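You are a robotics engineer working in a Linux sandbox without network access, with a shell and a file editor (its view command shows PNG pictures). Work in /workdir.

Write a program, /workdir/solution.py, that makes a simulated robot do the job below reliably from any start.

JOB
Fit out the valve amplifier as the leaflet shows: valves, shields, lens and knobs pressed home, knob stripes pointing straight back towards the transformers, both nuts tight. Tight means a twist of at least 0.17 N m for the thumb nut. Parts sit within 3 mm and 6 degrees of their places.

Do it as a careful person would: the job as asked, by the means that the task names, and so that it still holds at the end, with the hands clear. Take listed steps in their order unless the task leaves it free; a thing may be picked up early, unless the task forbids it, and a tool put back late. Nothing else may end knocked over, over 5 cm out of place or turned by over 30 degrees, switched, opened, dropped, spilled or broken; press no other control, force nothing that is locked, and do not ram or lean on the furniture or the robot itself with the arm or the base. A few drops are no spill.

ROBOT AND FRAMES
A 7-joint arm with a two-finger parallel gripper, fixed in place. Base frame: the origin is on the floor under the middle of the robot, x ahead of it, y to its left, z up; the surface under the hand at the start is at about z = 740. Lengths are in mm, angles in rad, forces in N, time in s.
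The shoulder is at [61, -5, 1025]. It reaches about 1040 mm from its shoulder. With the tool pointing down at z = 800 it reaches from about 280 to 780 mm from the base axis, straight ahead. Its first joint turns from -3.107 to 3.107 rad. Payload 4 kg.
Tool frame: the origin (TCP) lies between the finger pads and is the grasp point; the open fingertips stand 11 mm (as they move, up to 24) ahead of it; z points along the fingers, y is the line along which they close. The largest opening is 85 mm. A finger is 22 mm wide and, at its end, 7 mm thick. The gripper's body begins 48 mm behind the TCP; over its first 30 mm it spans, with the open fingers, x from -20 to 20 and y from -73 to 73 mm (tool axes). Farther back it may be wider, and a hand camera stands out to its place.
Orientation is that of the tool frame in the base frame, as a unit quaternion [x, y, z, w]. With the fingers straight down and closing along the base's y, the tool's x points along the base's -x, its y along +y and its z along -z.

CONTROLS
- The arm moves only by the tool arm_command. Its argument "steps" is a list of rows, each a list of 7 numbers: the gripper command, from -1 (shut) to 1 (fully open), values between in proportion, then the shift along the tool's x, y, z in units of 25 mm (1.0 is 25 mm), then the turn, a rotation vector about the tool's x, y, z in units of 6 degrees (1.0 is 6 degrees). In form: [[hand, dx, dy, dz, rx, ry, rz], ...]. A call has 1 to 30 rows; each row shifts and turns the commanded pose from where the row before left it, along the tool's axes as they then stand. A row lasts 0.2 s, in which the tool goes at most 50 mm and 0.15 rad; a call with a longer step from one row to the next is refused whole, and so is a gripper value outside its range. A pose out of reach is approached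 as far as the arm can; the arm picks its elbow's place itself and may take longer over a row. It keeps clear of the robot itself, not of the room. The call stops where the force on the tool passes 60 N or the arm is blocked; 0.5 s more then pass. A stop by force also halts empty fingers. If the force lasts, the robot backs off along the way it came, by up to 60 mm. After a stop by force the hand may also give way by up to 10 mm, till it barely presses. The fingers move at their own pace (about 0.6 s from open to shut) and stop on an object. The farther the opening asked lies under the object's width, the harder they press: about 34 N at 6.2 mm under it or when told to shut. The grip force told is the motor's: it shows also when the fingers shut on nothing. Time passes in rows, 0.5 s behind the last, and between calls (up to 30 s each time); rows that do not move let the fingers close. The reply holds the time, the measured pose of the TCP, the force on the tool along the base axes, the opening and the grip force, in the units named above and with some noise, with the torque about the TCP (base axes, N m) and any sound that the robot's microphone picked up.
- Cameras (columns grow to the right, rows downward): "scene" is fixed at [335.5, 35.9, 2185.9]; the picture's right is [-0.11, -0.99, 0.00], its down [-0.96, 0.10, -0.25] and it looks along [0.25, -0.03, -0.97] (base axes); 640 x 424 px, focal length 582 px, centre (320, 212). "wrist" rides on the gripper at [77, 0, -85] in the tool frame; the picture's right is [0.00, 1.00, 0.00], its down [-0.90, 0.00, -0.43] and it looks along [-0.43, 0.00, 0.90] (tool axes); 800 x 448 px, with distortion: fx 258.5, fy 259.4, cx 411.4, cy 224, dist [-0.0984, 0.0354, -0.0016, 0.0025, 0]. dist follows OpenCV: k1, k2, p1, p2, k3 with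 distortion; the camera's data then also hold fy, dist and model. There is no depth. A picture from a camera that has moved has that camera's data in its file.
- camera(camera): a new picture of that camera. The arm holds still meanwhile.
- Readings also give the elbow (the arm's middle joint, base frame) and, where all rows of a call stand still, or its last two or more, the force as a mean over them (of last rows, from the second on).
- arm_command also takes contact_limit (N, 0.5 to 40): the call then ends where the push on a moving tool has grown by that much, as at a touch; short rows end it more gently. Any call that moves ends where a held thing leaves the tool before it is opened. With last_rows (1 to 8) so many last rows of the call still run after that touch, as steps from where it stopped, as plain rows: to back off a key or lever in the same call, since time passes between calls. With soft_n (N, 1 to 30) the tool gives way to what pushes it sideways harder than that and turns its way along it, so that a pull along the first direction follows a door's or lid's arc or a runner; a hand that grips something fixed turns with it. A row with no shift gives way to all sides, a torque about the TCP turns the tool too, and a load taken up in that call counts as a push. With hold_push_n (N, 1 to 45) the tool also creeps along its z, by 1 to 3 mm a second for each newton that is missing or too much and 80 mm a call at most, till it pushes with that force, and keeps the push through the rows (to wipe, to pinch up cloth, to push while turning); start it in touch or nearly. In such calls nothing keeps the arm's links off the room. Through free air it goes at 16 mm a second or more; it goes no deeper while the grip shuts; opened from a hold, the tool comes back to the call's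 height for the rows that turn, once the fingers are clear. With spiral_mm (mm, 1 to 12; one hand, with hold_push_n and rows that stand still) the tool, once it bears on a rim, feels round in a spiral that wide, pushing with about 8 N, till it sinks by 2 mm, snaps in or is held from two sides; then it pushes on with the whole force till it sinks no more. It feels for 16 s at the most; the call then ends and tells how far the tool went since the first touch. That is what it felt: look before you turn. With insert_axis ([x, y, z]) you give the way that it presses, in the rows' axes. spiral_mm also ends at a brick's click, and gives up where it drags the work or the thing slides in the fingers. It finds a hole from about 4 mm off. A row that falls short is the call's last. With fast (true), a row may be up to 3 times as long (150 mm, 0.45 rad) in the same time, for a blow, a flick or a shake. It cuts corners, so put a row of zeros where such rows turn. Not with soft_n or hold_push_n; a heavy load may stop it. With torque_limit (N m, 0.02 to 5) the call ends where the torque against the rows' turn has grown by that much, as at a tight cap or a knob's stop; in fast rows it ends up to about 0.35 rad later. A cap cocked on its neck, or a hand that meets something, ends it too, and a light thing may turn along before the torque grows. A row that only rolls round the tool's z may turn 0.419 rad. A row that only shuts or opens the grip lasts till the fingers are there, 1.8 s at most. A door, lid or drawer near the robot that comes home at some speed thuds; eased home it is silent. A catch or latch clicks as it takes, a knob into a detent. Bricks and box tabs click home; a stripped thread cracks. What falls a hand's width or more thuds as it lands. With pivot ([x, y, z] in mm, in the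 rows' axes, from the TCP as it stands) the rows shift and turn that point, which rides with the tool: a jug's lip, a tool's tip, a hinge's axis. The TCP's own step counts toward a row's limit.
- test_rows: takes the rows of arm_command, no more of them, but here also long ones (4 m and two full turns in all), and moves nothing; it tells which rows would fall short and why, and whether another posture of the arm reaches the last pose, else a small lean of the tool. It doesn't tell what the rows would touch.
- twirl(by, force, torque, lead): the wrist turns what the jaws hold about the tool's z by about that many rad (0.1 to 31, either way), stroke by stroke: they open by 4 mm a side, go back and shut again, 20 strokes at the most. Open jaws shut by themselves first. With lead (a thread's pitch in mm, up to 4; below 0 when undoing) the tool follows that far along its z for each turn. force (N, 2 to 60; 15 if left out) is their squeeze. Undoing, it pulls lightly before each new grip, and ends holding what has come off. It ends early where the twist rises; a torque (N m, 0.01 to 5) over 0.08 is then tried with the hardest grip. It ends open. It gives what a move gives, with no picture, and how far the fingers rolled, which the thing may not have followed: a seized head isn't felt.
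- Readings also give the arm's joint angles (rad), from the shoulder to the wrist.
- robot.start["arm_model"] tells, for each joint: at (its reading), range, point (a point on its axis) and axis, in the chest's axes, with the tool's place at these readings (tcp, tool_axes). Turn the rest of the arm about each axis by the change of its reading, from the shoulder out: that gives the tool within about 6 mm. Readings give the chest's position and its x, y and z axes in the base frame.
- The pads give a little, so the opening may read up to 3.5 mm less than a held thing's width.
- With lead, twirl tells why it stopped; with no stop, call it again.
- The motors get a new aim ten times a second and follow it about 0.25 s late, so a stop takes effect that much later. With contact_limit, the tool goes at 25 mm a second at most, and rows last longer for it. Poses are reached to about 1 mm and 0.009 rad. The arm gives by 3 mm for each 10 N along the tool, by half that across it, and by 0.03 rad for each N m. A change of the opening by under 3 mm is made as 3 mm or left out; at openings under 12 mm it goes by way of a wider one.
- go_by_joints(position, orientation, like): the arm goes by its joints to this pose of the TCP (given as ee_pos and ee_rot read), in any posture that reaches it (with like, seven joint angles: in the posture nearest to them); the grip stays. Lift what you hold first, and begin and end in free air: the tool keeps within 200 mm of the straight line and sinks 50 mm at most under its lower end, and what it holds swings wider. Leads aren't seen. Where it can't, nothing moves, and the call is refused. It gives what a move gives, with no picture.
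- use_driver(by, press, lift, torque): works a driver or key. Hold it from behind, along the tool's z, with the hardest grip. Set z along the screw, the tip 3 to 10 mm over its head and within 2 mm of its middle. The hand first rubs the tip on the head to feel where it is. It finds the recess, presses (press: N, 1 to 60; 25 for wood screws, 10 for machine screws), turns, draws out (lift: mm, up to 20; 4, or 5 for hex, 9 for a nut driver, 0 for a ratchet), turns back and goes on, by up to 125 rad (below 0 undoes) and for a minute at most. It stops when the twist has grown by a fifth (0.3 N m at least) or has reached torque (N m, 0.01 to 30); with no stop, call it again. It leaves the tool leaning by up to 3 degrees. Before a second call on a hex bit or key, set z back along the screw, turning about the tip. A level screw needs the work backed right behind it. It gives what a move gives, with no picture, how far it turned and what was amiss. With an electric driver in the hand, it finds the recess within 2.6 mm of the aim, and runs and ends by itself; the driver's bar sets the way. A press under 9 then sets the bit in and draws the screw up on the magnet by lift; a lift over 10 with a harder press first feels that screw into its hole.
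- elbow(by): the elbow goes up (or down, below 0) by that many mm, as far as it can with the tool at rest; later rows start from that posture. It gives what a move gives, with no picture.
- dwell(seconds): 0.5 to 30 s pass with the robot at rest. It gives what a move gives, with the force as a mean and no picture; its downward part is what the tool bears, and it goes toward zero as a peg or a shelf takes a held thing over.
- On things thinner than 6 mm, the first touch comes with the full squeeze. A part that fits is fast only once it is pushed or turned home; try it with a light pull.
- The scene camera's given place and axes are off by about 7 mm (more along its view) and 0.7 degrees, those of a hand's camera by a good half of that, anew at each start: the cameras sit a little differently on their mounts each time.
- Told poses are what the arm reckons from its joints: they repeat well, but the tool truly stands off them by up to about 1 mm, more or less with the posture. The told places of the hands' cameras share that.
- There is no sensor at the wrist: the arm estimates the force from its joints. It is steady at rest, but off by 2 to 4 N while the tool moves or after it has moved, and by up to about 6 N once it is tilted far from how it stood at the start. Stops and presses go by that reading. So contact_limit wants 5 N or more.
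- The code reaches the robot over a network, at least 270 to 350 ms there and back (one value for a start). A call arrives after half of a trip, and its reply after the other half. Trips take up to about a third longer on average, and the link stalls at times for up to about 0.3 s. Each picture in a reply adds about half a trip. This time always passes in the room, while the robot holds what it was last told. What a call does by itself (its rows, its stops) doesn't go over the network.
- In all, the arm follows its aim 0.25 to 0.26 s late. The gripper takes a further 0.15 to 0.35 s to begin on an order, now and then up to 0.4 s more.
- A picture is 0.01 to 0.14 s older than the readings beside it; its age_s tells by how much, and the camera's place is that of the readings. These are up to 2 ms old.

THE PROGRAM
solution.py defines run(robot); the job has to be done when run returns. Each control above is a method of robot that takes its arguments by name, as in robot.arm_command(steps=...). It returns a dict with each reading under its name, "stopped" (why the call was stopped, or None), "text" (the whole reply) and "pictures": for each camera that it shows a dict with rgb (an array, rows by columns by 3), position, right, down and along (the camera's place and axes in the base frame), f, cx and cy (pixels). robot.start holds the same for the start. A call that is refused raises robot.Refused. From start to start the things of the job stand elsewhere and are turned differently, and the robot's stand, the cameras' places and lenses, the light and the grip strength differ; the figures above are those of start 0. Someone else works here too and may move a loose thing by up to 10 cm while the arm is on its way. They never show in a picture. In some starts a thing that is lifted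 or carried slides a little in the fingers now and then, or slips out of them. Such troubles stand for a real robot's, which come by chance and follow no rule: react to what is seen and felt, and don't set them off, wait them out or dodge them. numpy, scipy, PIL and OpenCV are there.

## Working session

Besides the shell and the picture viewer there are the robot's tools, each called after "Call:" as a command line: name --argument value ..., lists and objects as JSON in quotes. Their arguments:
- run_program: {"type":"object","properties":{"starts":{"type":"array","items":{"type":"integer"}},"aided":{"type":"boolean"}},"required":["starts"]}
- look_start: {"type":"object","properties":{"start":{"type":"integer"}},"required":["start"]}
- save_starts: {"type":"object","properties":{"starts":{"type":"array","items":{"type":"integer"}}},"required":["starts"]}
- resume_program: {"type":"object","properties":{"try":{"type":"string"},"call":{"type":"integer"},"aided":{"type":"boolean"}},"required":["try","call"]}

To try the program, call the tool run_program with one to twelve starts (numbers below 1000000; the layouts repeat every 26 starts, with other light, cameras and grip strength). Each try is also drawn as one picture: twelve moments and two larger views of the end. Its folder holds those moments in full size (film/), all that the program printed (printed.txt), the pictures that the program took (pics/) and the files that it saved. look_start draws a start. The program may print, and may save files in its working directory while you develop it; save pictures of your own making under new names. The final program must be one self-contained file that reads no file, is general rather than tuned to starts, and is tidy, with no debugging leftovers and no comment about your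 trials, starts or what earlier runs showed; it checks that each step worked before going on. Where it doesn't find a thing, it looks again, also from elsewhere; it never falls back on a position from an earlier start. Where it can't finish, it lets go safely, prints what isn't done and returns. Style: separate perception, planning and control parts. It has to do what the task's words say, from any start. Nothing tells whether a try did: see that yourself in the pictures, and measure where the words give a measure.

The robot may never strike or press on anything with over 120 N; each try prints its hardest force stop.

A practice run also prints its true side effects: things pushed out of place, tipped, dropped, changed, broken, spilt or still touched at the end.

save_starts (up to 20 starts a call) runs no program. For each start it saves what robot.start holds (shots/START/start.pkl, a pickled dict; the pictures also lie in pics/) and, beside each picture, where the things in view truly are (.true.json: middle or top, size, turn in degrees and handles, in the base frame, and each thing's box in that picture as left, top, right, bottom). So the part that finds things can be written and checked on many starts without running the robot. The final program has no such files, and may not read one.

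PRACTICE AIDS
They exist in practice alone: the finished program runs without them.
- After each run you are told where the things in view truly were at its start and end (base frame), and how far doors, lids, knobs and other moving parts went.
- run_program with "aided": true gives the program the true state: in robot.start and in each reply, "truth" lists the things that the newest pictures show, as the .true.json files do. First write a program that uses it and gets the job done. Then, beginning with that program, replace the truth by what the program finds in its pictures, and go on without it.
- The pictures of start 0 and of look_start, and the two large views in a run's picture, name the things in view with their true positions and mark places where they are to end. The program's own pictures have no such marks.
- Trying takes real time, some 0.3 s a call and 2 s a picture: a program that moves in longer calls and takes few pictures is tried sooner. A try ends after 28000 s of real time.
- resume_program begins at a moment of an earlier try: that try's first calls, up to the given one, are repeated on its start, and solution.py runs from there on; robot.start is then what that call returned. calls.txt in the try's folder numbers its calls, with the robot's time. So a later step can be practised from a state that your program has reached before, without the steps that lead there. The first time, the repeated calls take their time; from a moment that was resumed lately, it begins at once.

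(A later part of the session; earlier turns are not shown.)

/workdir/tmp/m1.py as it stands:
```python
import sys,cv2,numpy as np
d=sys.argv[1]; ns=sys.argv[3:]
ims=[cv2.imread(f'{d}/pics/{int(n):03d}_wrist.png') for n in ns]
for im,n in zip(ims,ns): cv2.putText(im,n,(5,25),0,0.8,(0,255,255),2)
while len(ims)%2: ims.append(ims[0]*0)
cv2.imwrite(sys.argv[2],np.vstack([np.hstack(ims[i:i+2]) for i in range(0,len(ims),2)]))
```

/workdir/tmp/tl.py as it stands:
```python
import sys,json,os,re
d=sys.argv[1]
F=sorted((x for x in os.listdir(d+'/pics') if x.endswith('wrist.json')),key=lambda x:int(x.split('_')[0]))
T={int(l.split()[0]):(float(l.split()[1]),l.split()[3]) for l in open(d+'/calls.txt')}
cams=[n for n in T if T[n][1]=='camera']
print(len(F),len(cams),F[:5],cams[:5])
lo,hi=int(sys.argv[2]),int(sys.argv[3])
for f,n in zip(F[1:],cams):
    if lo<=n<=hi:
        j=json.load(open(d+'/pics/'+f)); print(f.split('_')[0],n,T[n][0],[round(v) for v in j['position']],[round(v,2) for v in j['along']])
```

View /workdir/tmp/a.png

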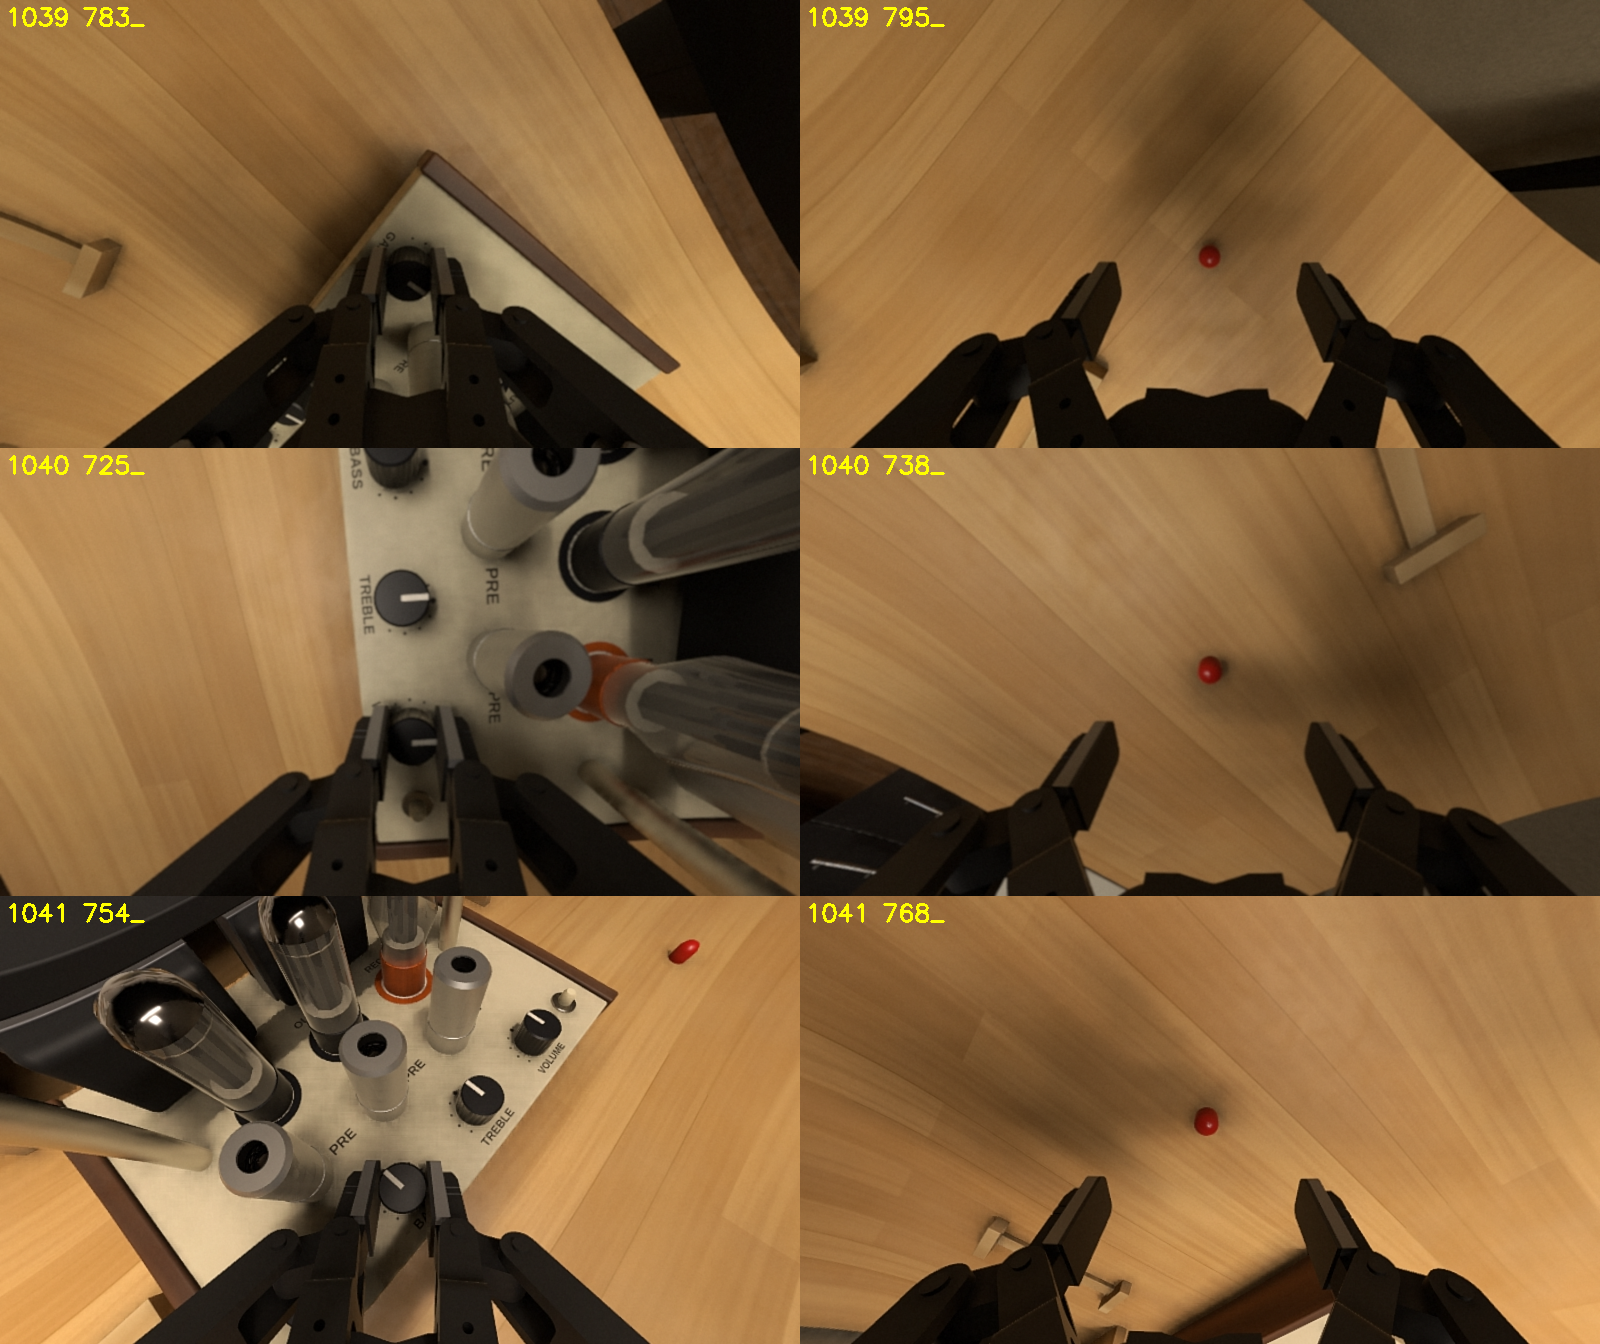

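View /workdir/runs/058_start1039/film.png

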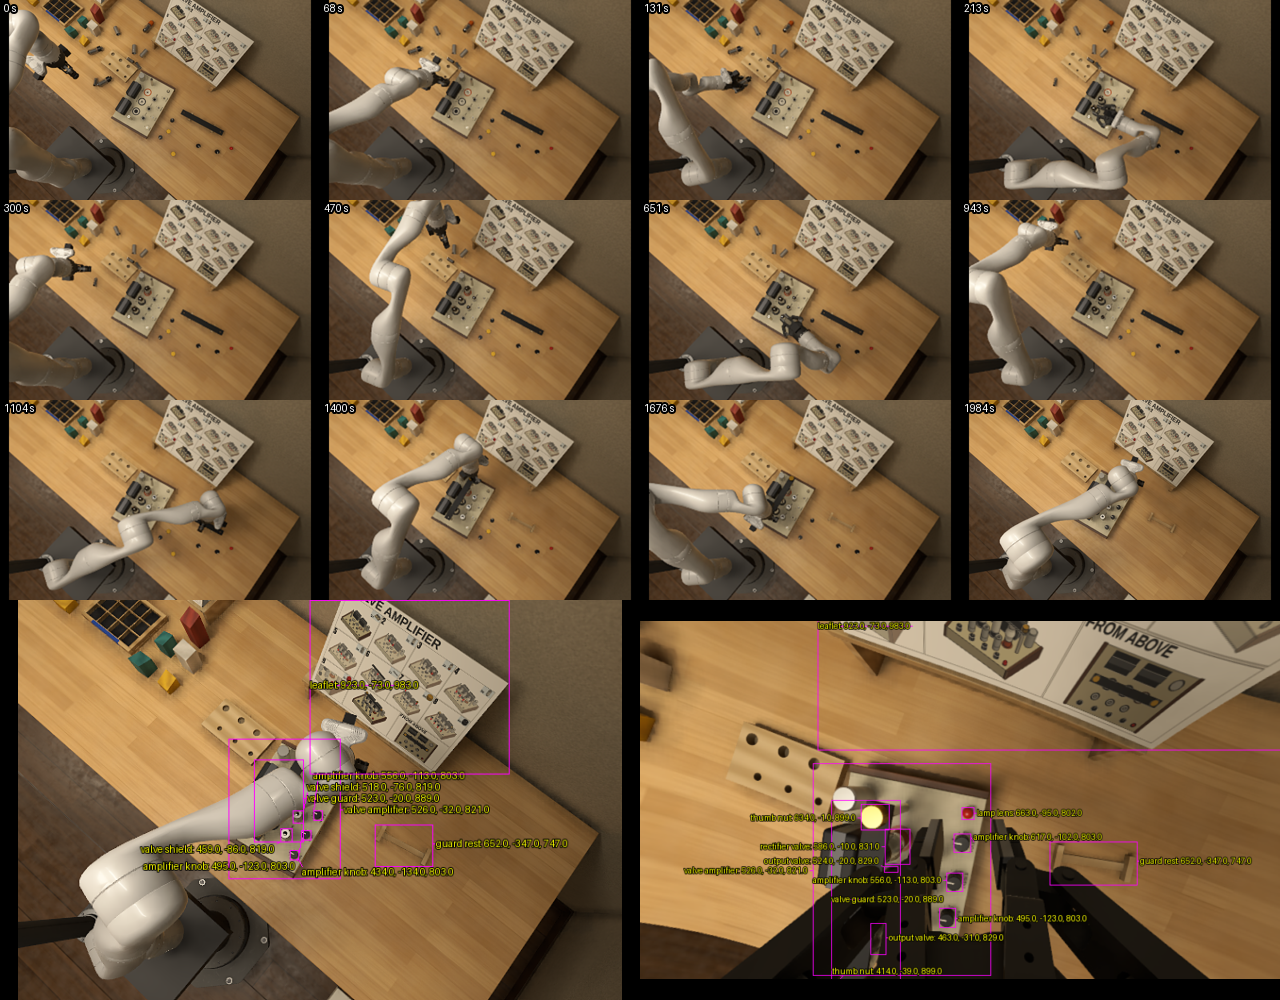

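View /workdir/runs/058_start1035/film.png

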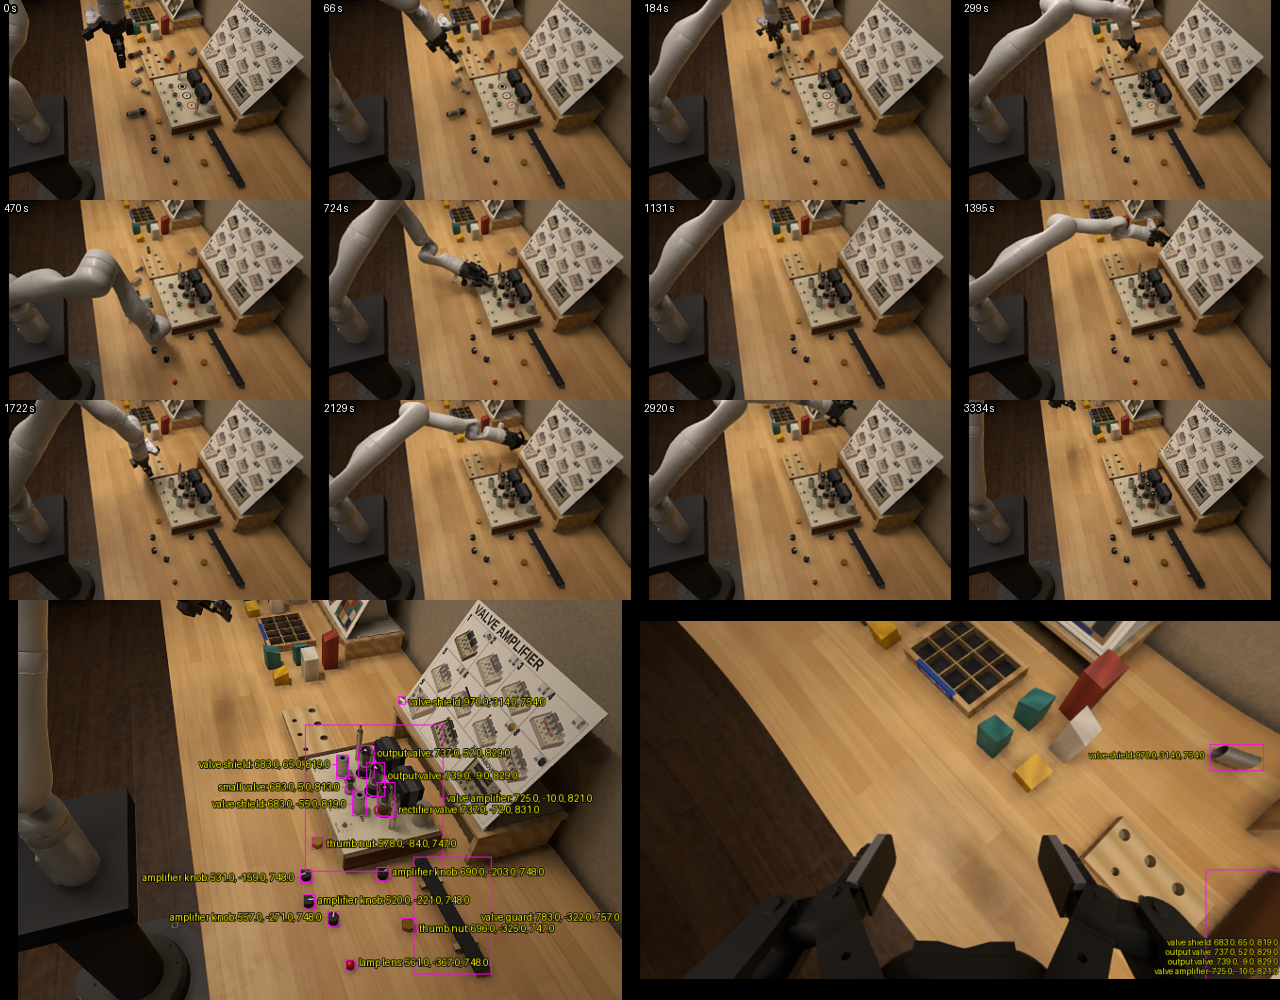

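```bash
cd /workdir; python tmp/tl.py runs/058_start1035 0 2000 | awk 'NR>55' | cut -c1-130 | head -110
```

```text
471 420 960.3 [691, 318, 1080] [0.57, -0.17, -0.8]
473 422 968.6 [898, 285, 1108] [0.55, -0.14, -0.82]
476 425 972.9 [915, 294, 937] [0.55, -0.13, -0.83]
488 437 994.8 [734, 196, 1079] [0.4, 0.11, -0.91]
493 442 1010.5 [757, 70, 1079] [0.49, 0.44, -0.75]
497 445 1024.5 [690, 317, 1080] [0.57, -0.17, -0.8]
499 447 1035.4 [916, 296, 1094] [0.78, -0.11, -0.62]
502 450 1039.9 [916, 296, 942] [0.78, -0.12, -0.62]
514 462 1065.3 [734, 200, 1079] [0.45, 0.12, -0.89]
520 467 1082.0 [757, 73, 1080] [0.53, 0.44, -0.73]
523 470 1096.8 [689, 320, 1080] [0.61, -0.15, -0.78]
525 472 1108.1 [926, 299, 1094] [0.78, -0.04, -0.62]
528 475 1112.2 [925, 298, 940] [0.79, -0.04, -0.62]
541 487 1135.9 [731, 207, 1078] [0.44, 0.13, -0.89]
546 492 1152.9 [757, 81, 1078] [0.52, 0.45, -0.73]
549 495 1167.6 [686, 328, 1079] [0.61, -0.14, -0.78]
551 497 1179.1 [914, 294, 1093] [0.78, -0.11, -0.62]
554 500 1183.8 [914, 294, 943] [0.77, -0.12, -0.63]
567 512 1207.2 [729, 214, 1079] [0.44, 0.13, -0.89]
572 517 1223.9 [755, 86, 1079] [0.52, 0.45, -0.73]
575 520 1238.6 [683, 333, 1079] [0.6, -0.14, -0.78]
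578 523 1253.4 [330, 187, 1079] [0.0, 0.0, -1.0]
581 525 1257.4 [365, -107, 1079] [0.0, 0.0, -1.0]
583 527 1265.1 [374, -211, 1079] [-0.04, 0.03, -1.0]
585 529 1268.6 [427, 50, 1079] [-0.05, -0.01, -1.0]
587 531 1272.2 [316, 291, 1079] [-0.04, -0.03, -1.0]
589 533 1274.8 [353, 446, 1079] [-0.0, 0.0, -1.0]
591 535 1277.9 [530, 210, 1079] [0.0, -0.0, -1.0]
593 537 1281.2 [564, -83, 1079] [-0.0, 0.0, -1.0]
595 539 1285.0 [448, -352, 1080] [-0.0, 0.0, -1.0]
597 541 1288.1 [588, -416, 1079] [0.16, -0.11, -0.98]
599 543 1290.8 [698, -178, 1079] [0.19, -0.05, -0.98]
601 545 1293.5 [715, 84, 1080] [0.19, 0.02, -0.98]
603 547 1296.1 [637, 335, 1080] [0.18, 0.09, -0.98]
605 549 1299.4 [475, 540, 1080] [0.13, 0.15, -0.98]
607 551 1319.4 [922, 291, 1102] [0.67, -0.1, -0.74]
611 554 1325.0 [930, 293, 955] [0.67, -0.1, -0.73]
623 566 1349.2 [729, 216, 1079] [0.43, 0.13, -0.9]
626 569 1363.7 [755, 90, 1080] [0.5, 0.46, -0.73]
629 572 1378.3 [682, 336, 1080] [0.6, -0.14, -0.79]
631 574 1390.2 [929, 292, 1103] [0.67, -0.06, -0.74]
635 577 1395.0 [929, 292, 954] [0.68, -0.06, -0.73]
647 589 1419.7 [728, 217, 1079] [0.43, 0.13, -0.89]
652 594 1436.3 [756, 91, 1080] [0.51, 0.46, -0.73]
655 597 1451.0 [681, 337, 1080] [0.61, -0.14, -0.78]
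657 599 1462.5 [928, 296, 1103] [0.67, -0.06, -0.74]
660 602 1467.3 [928, 296, 954] [0.67, -0.06, -0.74]
673 614 1492.0 [728, 219, 1079] [0.43, 0.13, -0.89]
678 619 1508.7 [754, 93, 1079] [0.51, 0.46, -0.73]
681 622 1523.4 [681, 339, 1080] [0.6, -0.14, -0.79]
683 624 1534.9 [926, 293, 1103] [0.67, -0.02, -0.74]
686 627 1539.7 [926, 293, 954] [0.68, -0.02, -0.73]
699 639 1563.4 [727, 220, 1079] [0.43, 0.13, -0.89]
702 642 1577.9 [754, 94, 1080] [0.51, 0.46, -0.73]
705 645 1592.5 [680, 340, 1080] [0.61, -0.14, -0.78]
707 647 1606.9 [884, 361, 1031] [0.77, -0.54, -0.34]
709 649 1609.7 [883, 363, 884] [0.77, -0.54, -0.34]
723 662 1637.1 [727, 222, 1079] [0.43, 0.13, -0.89]
726 665 1651.7 [755, 96, 1080] [0.5, 0.46, -0.73]
729 668 1666.3 [680, 342, 1080] [0.61, -0.14, -0.78]
731 670 1680.8 [882, 363, 1032] [0.77, -0.53, -0.34]
733 672 1683.7 [884, 363, 884] [0.77, -0.54, -0.34]
747 686 1714.5 [726, 224, 1079] [0.43, 0.13, -0.89]
751 689 1729.1 [754, 98, 1080] [0.5, 0.46, -0.73]
754 692 1743.7 [679, 343, 1079] [0.61, -0.14, -0.78]
757 695 1758.5 [330, 188, 1079] [0.0, -0.0, -1.0]
759 697 1762.3 [364, -106, 1079] [0.0, 0.0, -1.0]
761 699 1769.8 [375, -210, 1079] [-0.04, 0.02, -1.0]
763 701 1773.3 [427, 51, 1079] [-0.05, -0.01, -1.0]
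765 703 1777.0 [316, 292, 1079] [-0.04, -0.03, -1.0]
767 705 1779.6 [354, 448, 1079] [0.0, -0.0, -1.0]
769 707 1782.6 [529, 210, 1079] [0.0, 0.01, -1.0]
771 709 1785.7 [564, -82, 1079] [-0.0, -0.0, -1.0]
773 711 1788.8 [447, -353, 1079] [-0.0, 0.0, -1.0]
775 713 1791.2 [588, -417, 1079] [0.16, -0.11, -0.98]
777 715 1794.0 [698, -178, 1079] [0.19, -0.05, -0.98]
779 717 1796.6 [715, 84, 1079] [0.19, 0.03, -0.98]
781 719 1799.9 [638, 334, 1079] [0.17, 0.09, -0.98]
783 721 1802.5 [475, 541, 1080] [0.13, 0.15, -0.98]
786 723 1820.8 [880, 364, 1032] [0.77, -0.54, -0.34]
788 725 1823.7 [880, 364, 883] [0.77, -0.54, -0.34]
803 740 1855.9 [726, 224, 1080] [0.43, 0.13, -0.9]
806 743 1870.3 [754, 98, 1080] [0.5, 0.46, -0.73]
809 746 1884.9 [677, 344, 1079] [0.61, -0.14, -0.78]
811 748 1898.7 [877, 360, 1032] [0.8, -0.5, -0.34]
813 750 1901.5 [877, 360, 884] [0.8, -0.49, -0.34]
826 762 1927.7 [726, 225, 1080] [0.43, 0.13, -0.89]
829 765 1942.2 [754, 99, 1079] [0.5, 0.46, -0.73]
832 768 1956.9 [677, 344, 1079] [0.61, -0.14, -0.78]
834 770 1971.0 [876, 360, 1031] [0.8, -0.5, -0.34]
836 772 1973.8 [876, 361, 884] [0.8, -0.49, -0.33]
851 787 2006.4 [725, 226, 1080] [0.43, 0.13, -0.89]
855 790 2020.9 [754, 99, 1080] [0.5, 0.46, -0.73]
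858 793 2035.6 [678, 346, 1080] [0.6, -0.14, -0.78]
860 795 2049.6 [876, 361, 1031] [0.8, -0.49, -0.34]
862 797 2052.4 [874, 362, 884] [0.8, -0.49, -0.34]
875 810 2080.1 [726, 227, 1080] [0.43, 0.13, -0.89]
878 813 2094.6 [754, 101, 1080] [0.5, 0.46, -0.74]
881 816 2109.1 [678, 346, 1080] [0.6, -0.14, -0.79]
883 818 2123.6 [876, 363, 1033] [0.8, -0.49, -0.34]
885 820 2126.5 [874, 361, 884] [0.81, -0.49, -0.33]
898 832 2153.6 [726, 228, 1080] [0.42, 0.14, -0.9]
901 835 2168.1 [754, 102, 1080] [0.5, 0.46, -0.73]
904 838 2182.6 [676, 347, 1079] [0.61, -0.13, -0.78]
906 840 2196.2 [876, 362, 1032] [0.8, -0.49, -0.34]
908 842 2199.8 [876, 363, 883] [0.8, -0.49, -0.34]
920 854 2228.7 [726, 228, 1080] [0.42, 0.13, -0.9]
924 857 2243.1 [754, 102, 1080] [0.5, 0.46, -0.74]
927 860 2257.7 [677, 348, 1080] [0.61, -0.14, -0.78]
930 863 2272.2 [330, 188, 1079] [0.0, -0.0, -1.0]
```

```bash
cd /workdir; python - <<'E'
import cv2,numpy as np
a=cv2.imread('runs/058_start1039/film/08_1104s.png'); print(a.shape)
h,w=a.shape[:2]
c=a[int(h*.3):int(h*.75),int(w*.3):int(w*.6)]
cv2.imwrite('tmp/b.png',cv2.resize(c,None,fx=4,fy=4,interpolation=cv2.INTER_CUBIC))
E
python tmp/tl.py runs/058_start1035 0 2000 | awk 'NR>28 && NR<=57' | cut -c1-130; python tmp/m1.py runs/058_start1035 tmp/a.png 476 502 528 554 611 709; sed -n 420,475p runs/058_start1035/calls.txt | cut -c1-200
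```

```text
(400, 640, 3)
160 132 313.1 [403, 340, 1107] [0.03, -0.04, -1.0]
171 141 347.0 [425, 312, 1113] [0.13, -0.16, -0.98]
173 143 349.9 [425, 313, 950] [0.14, -0.16, -0.98]
184 153 371.4 [611, -72, 1000] [0.96, 0.0, -0.29]
205 172 406.6 [585, 83, 1107] [-0.04, 0.04, -1.0]
207 174 409.6 [585, 82, 941] [-0.04, 0.04, -1.0]
226 191 459.8 [501, -5, 1109] [-0.06, 0.56, -0.82]
228 193 462.8 [500, -5, 937] [-0.06, 0.56, -0.82]
255 218 513.1 [638, 309, 1084] [-0.39, -0.19, -0.9]
257 220 516.0 [638, 309, 915] [-0.39, -0.18, -0.9]
275 236 566.2 [460, 271, 1114] [-0.2, 0.27, -0.94]
277 238 569.3 [459, 271, 945] [-0.2, 0.27, -0.94]
305 264 620.0 [661, 429, 1113] [0.04, 0.21, -0.98]
307 266 623.0 [660, 428, 946] [0.03, 0.21, -0.98]
335 292 676.9 [568, 183, 1106] [-0.1, 0.09, -0.99]
337 294 679.9 [567, 183, 942] [-0.1, 0.08, -0.99]
373 328 744.4 [886, 332, 1114] [0.28, 0.19, -0.94]
375 330 747.3 [893, 334, 944] [0.27, 0.19, -0.94]
419 371 830.2 [867, 356, 1019] [0.71, -0.68, -0.2]
421 373 832.9 [867, 354, 889] [0.71, -0.68, -0.21]
434 386 858.6 [736, 188, 1080] [0.4, 0.1, -0.91]
440 391 874.5 [758, 61, 1079] [0.5, 0.43, -0.75]
443 394 888.5 [695, 309, 1080] [0.57, -0.18, -0.8]
445 396 901.5 [914, 288, 1102] [0.66, -0.13, -0.74]
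448 399 906.4 [920, 292, 954] [0.66, -0.13, -0.74]
462 412 930.5 [734, 197, 1079] [0.39, 0.11, -0.91]
467 417 946.2 [757, 69, 1080] [0.49, 0.44, -0.75]
471 420 960.3 [691, 318, 1080] [0.57, -0.17, -0.8]
473 422 968.6 [898, 285, 1108] [0.55, -0.14, -0.82]
420 960.3 s camera
421 968.1 s go_by_joints
422 968.6 s camera
423 970.2 s arm_command
424 972.6 s arm_command
425 972.9 s camera
426 975.4 s arm_command
427 976.4 s arm_command
428 978.8 s arm_command
429 980.9 s arm_command
430 982.7 s arm_command
431 984.3 s arm_command
432 987.0 s arm_command
433 988.4 s arm_command
434 990.1 s go_by_joints
435 993.0 s go_by_joints
436 994.5 s go_by_joints
437 994.8 s camera
438 997.9 s go_by_joints
439 1002.5 s go_by_joints
440 1007.3 s go_by_joints
441 1010.2 s go_by_joints
442 1010.5 s camera
443 1017.5 s go_by_joints
444 1024.2 s go_by_joints
445 1024.5 s camera
446 1035.1 s go_by_joints
447 1035.4 s camera
448 1037.3 s arm_command
449 1039.6 s arm_command
450 1039.9 s camera
451 1041.4 s arm_command
452 1042.4 s arm_command
453 1044.8 s arm_command
454 1048.0 s arm_command
455 1051.5 s arm_command
456 1053.0 s arm_command
457 1055.5 s arm_command
458 1057.3 s arm_command
459 1059.8 s go_by_joints
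460 1062.8 s go_by_joints
461 1065.0 s go_by_joints
462 1065.3 s camera
463 1068.5 s go_by_joints
464 1073.7 s go_by_joints
465 1078.7 s go_by_joints
466 1081.8 s go_by_joints
467 1082.0 s camera
468 1089.4 s go_by_joints
469 1096.5 s go_by_joints
470 1096.8 s camera
471 1107.8 s go_by_joints
472 1108.1 s camera
473 1109.6 s arm_command
474 1111.8 s arm_command
475 1112.2 s camera
```

View /workdir/tmp/b.png

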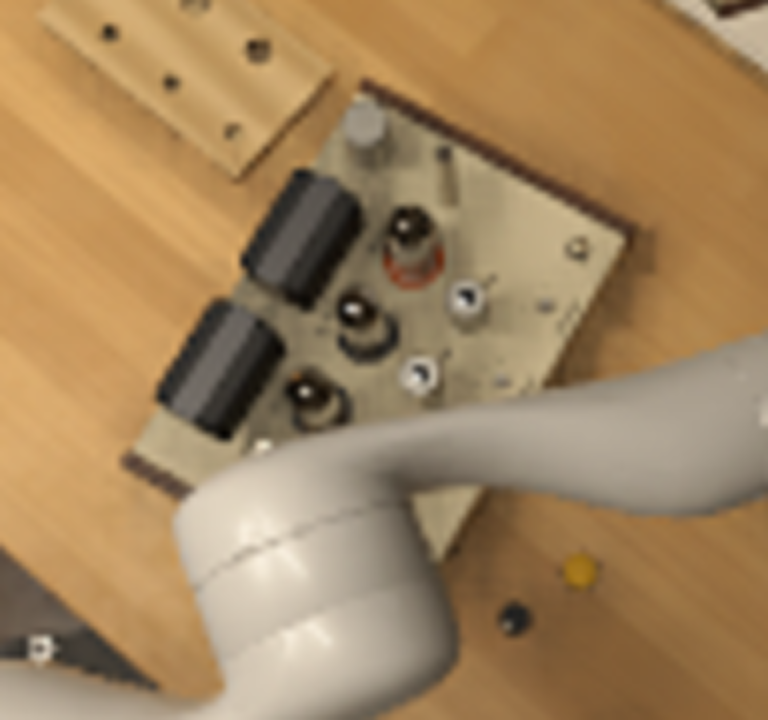

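View /workdir/tmp/a.png

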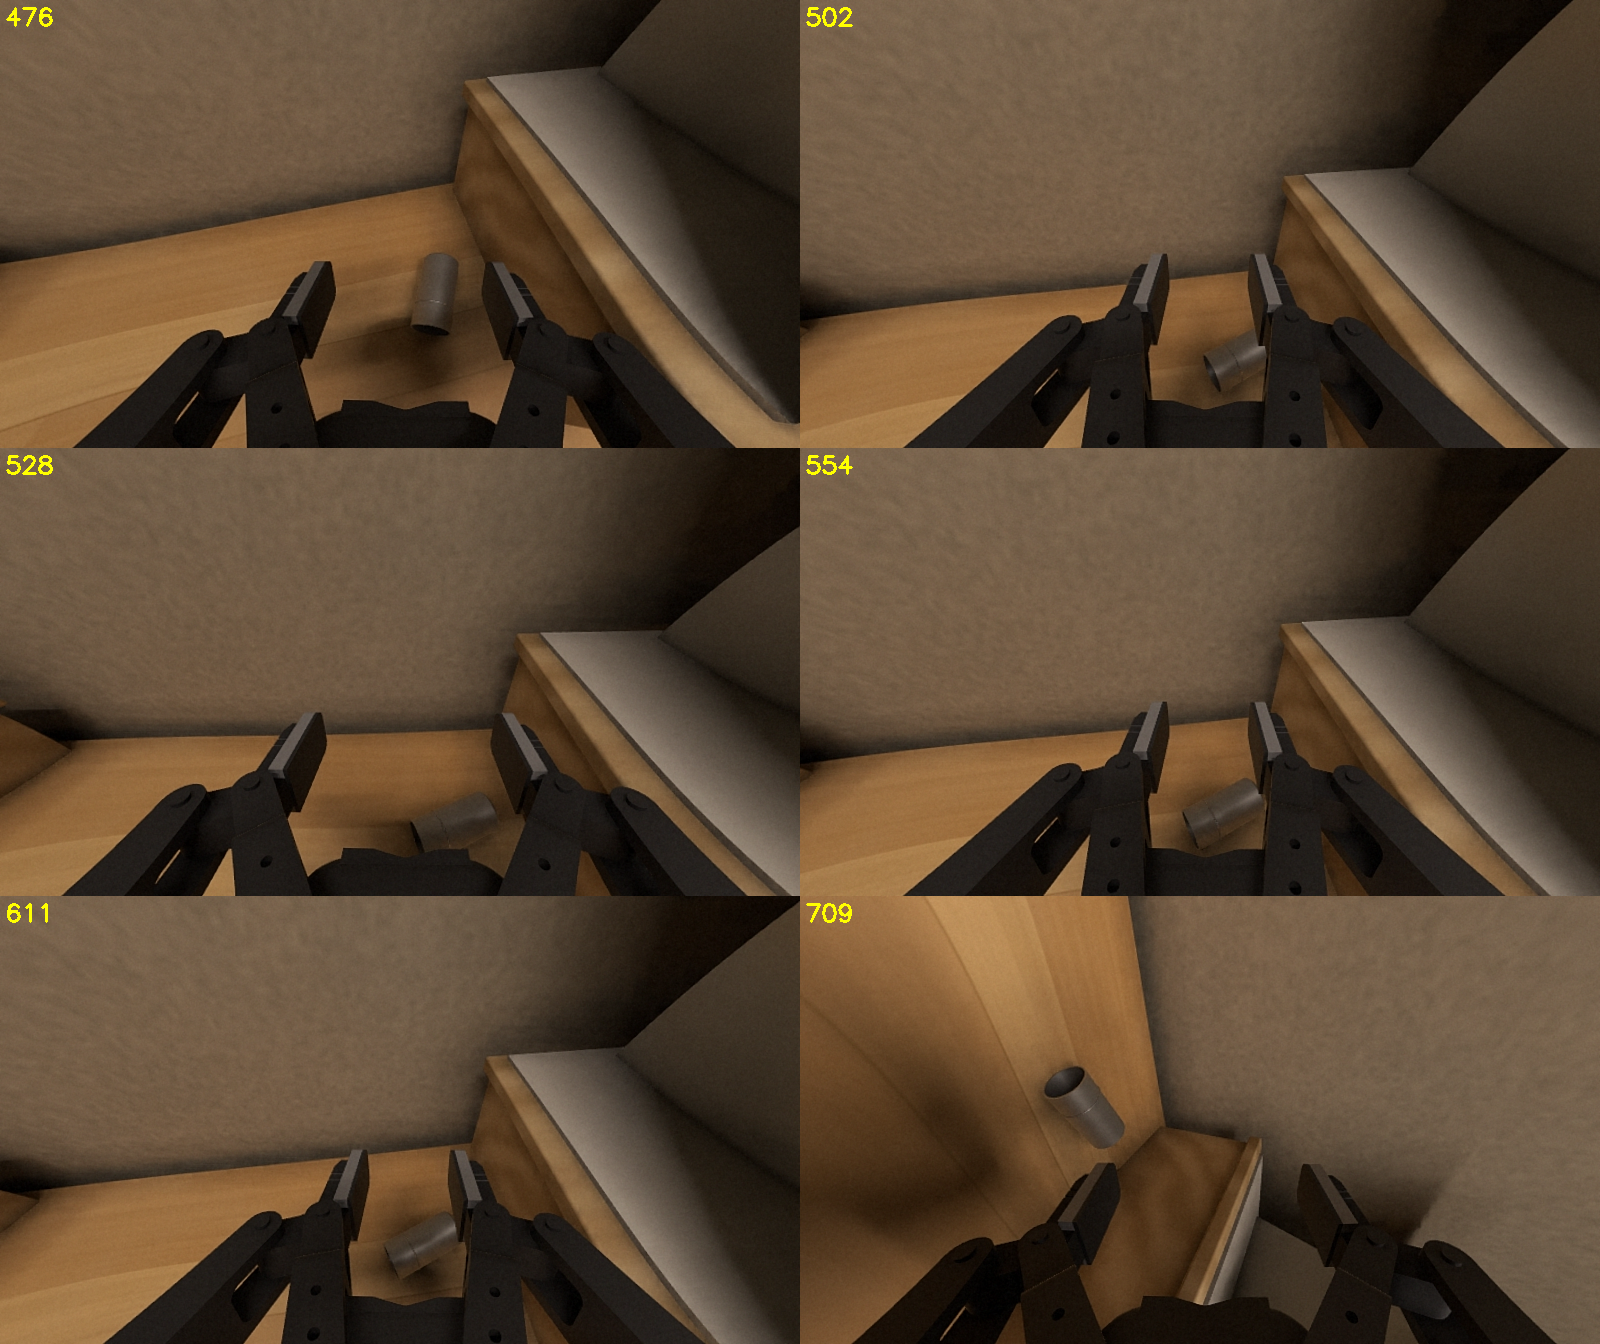

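```bash
cd /workdir; python tmp/m1.py runs/058_start1035 tmp/a.png 373 375 419 421 445 448 733 788; grep -n "def " src/*.py | cut -c1-120 | sed -n 1,220p | awk -F: '{print $1":"$2":"$3}' | sed 's/src\///' | tr '\n' ';' | cut -c1-7000
```

```text
a1_base.py:23:def unit(v);a1_base.py:28:def heading(angle);a1_base.py:32:def bearing(v);a1_base.py:36:def wrap(angle);a1_base.py:40:def turn(axis, angle);a1_base.py:48:def axes_from(z, x);a1_base.py:55:def angle_between(a, b);a1_base.py:62:    def __init__(self, R, p);a1_base.py:65:    def __matmul__(self, other);a1_base.py:68:    def __call__(self, points);a1_base.py:71:    def inverse(self);a1_base.py:74:    def shifted(self, by);a1_base.py:77:    def at_height(self, z);a1_base.py:80:    def turned(self, rotation_vector, about);a1_base.py:85:    def axis(self);a2_things.py:9:def fingertip(opening);a2_things.py:14:def finger_pieces(opening);a2_things.py:35:def loft_points(piece, spacing=1000.0);a2_things.py:45:def both_sides(points);a3_parts.py:24:    def foot(self);a3_parts.py:28:    def top(self);a3_parts.py:32:    def radius(self);a3_parts.py:36:    def core(self);a3_parts.py:41:    def long(self);a3_parts.py:80:def resting_pose(kind, x, y, yaw, tipped=UPRIGHT);a3_parts.py:94:    def spine(self);a3_parts.py:98:    def tipped(self);a3_parts.py:102:    def lies(self);a3_parts.py:106:    def on_end(self);a3_parts.py:110:    def yaw(self);a3_parts.py:114:    def on_deck(self);a3_parts.py:118:    def flat(self);a3_parts.py:122:    def points(self, spacing);a3_parts.py:127:def surface(kind, spacing=1.5);b1_view.py:10:    def __init__(self, picture, correction);b1_view.py:18:    def project(self, points);b1_view.py:22:    def project_local(self, local);b1_view.py:33:def sample(image, pixels, outside=0.0);b1_view.py:39:def plane_grid(frame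, half_x, half_y, step);b1_view.py:45:def disc(radius);b1_view.py:49:def fill_hull(mask, pixels, value);b1_view.py:56:def ramp(value, zero, one);b1_view.py:60:def colour_fits(light, redness, yellowness);b1_view.py:86:    def __init__(self, picture, opening, correction);b1_view.py:91:    def correct(self, correction);b1_view.py:102:    def tones(self);b1_view.py:118:    def colours(self);b1_view.py:123:    def bare(self);b1_view.py:129:    def colour_at(self, points, layers);b1_view.py:136:    def cover(self, mask, points, value);b1_view.py:142:    def share_shown(self, points);b1_view.py:146:    def flatten(self, image, points);b1_view.py:155:def deck_print(x, y);b1_view.py:157:    def within(places, radius);b1_view.py:168:def best_match(image, template, mask=None);b1_view.py:179:def slide_and_turn(image, frame, step, drawing, half, yaws);b1_view.py:194:def degrees_range(half, step);b1_view.py:198:def match_deck(view, guess, span, step, yaws);b1_view.py:207:def find_amplifier(view);b1_view.py:214:def mark_template(dial, step);b1_view.py:226:def find_marks(view, amp, span);b1_view.py:245:def adjust(views, sightings, amp, correction);b1_view.py:253:    def unpack(v);b1_view.py:256:    def residuals(v);b1_view.py:266:def calibrate(views, amp);b1_view.py:282:def follow_amplifier(views, amp);b1_view.py:284:    def moved(v);b1_view.py:287:    def residuals(v);b2_parts.py:7:def appearance(kind, pose, eye, spacing=1.5);b2_parts.py:32:def agreement(fits, shares);b2_parts.py:41:    def __init__(self, kind, pose, views);b2_parts.py:49:    def __call__(self, poses);b2_parts.py:55:def climb(score, pose, shifts, turns, steps);b2_parts.py:69:def fit_part(kind, pose, views, free=False, rough=4.0);b2_parts.py:86:def best_views(point, views, count, clear_sight);b2_parts.py:88:    def quality(view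);b2_parts.py:98:def mosaic(views, points, images, screens=());b2_parts.py:117:def resting_models(kinds, floor);b2_parts.py:119:    def yaws(kind);b2_parts.py:126:def propose(views, models, centre, half, screens, trust, step=2.5);b2_parts.py:154:def end_over_end(pose);b2_parts.py:158:def open_end_evidence(shield, views);b2_parts.py:178:def stripe_pose(knob, view, spread=174);b2_parts.py:183:    def stripe(x, y);b2_parts.py:193:def swung_pose(rectifier, line, view);b2_parts.py:200:    def fit(angle, slide);b2_parts.py:215:def come_to_rest(part, supports);b2_parts.py:220:    def depths(pose);b2_parts.py:231:def examine_guard(pose, views, first_pose);b2_parts.py:233:    def fit(height, slope);b2_parts.py:243:def fit_resting(kind, pose, views, supports);b2_parts.py:253:def examine_lying(kind, pose, views, supports);b2_parts.py:263:def bore_evidence(part, views);b2_parts.py:274:def examine_standing(known, views, supports);b2_parts.py:281:    def fit(near, tipped, yaws=(0,));b2_parts.py:303:def overlap(a, b);b2_parts.py:305:    def core(part);b3_room.py:6:def find_rack(views, guess, span, spread);b3_room.py:8:    def rack_print(x, y);b3_room.py:13:    def shade(view);b3_room.py:25:def carve(views, amp, points);b3_room.py:37:def find_leaflet(views, amp);b3_room.py:39:    def outline(x, y);b3_room.py:48:def fit_riser(views, leaflet);b3_room.py:56:    def contrast(poses);b3_room.py:74:    def __init__(self, centre, heights=None);b3_room.py:79:    def copy(self);b3_room.py:82:    def grid(self, z, step);b3_room.py:85:    def cells(self, points);b3_room.py:89:    def at(self, points, margin=0);b3_room.py:97:    def footprint(self, points, margin=0);b3_room.py:106:    def erase(self, points, margin);b3_room.py:110:    def add_block(self, pose, x, y, half_x, half_y, height);b3_room.py:115: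    def add_part(self, part);b3_room.py:119:    def clear_sight(self, point, eye);b3_room.py:139:    def seat(self, kind, place, yaw=0.0);b3_room.py:142:    def move_amplifier(self, amp);b3_room.py:150:    def missing(self);b3_room.py:155:    def on_table(self, points, margin=0);b3_room.py:160:    def over_deck(self, points, margin=-5);b3_room.py:163:    def beside_stranger(self, points);b3_room.py:170:    def doubt_at(self, points);b3_room.py:176:    def trust_at(self, room, points);b3_room.py:181:    def believes(self, part);b3_room.py:185:    def screens(self);b3_room.py:192:    def supports(self, on_deck=False);b3_room.py:201:    def room(self, without=());b3_room.py:230:    def __init__(self, view, bench);b3_room.py:240:    def colours(self);b3_room.py:251:def map_strangers(views, bench, step=5.0);b3_room.py:267:def leaning_in_rack(views, bench, room);b3_room.py:279:def examine(part, views, bench);b3_room.py:292:def likeliest(found, wanted, bench);b3_room.py:302:def find_parts(views, bench, wanted, centre, half, expected=());b3_room.py:307:    def near(pose);b3_room.py:319:def propose_on_end(views, wanted, centre, half, screens, trust);b3_room.py:328:def find_fallen(views, bench, wanted);b3_room.py:339:def find_on_end(views, bench, wanted);c1_kin.py:7:def euler_zyz(R);c1_kin.py:22:    def __init__(self, start);c1_kin.py:38:    def forward(self, q);c1_kin.py:50:    def stretch(self, p, z);c1_kin.py:54:    def postures(self, pose);c1_kin.py:79:    def posture(self, pose, near=None, keenness=1.0);c2_plan.py:11:def hand_points(opening);c2_plan.py:20:def pad_corners(opening);c2_plan.py:24:def stays_over(room, poses, points, margin, gap);c2_plan.py:31:def hand_is_clear(room, poses, opening, roomy=False);c2_plan.py:38:def way_out(tool);c2_plan.py:43:def between(a, b, share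);c2_plan.py:63:    de
```

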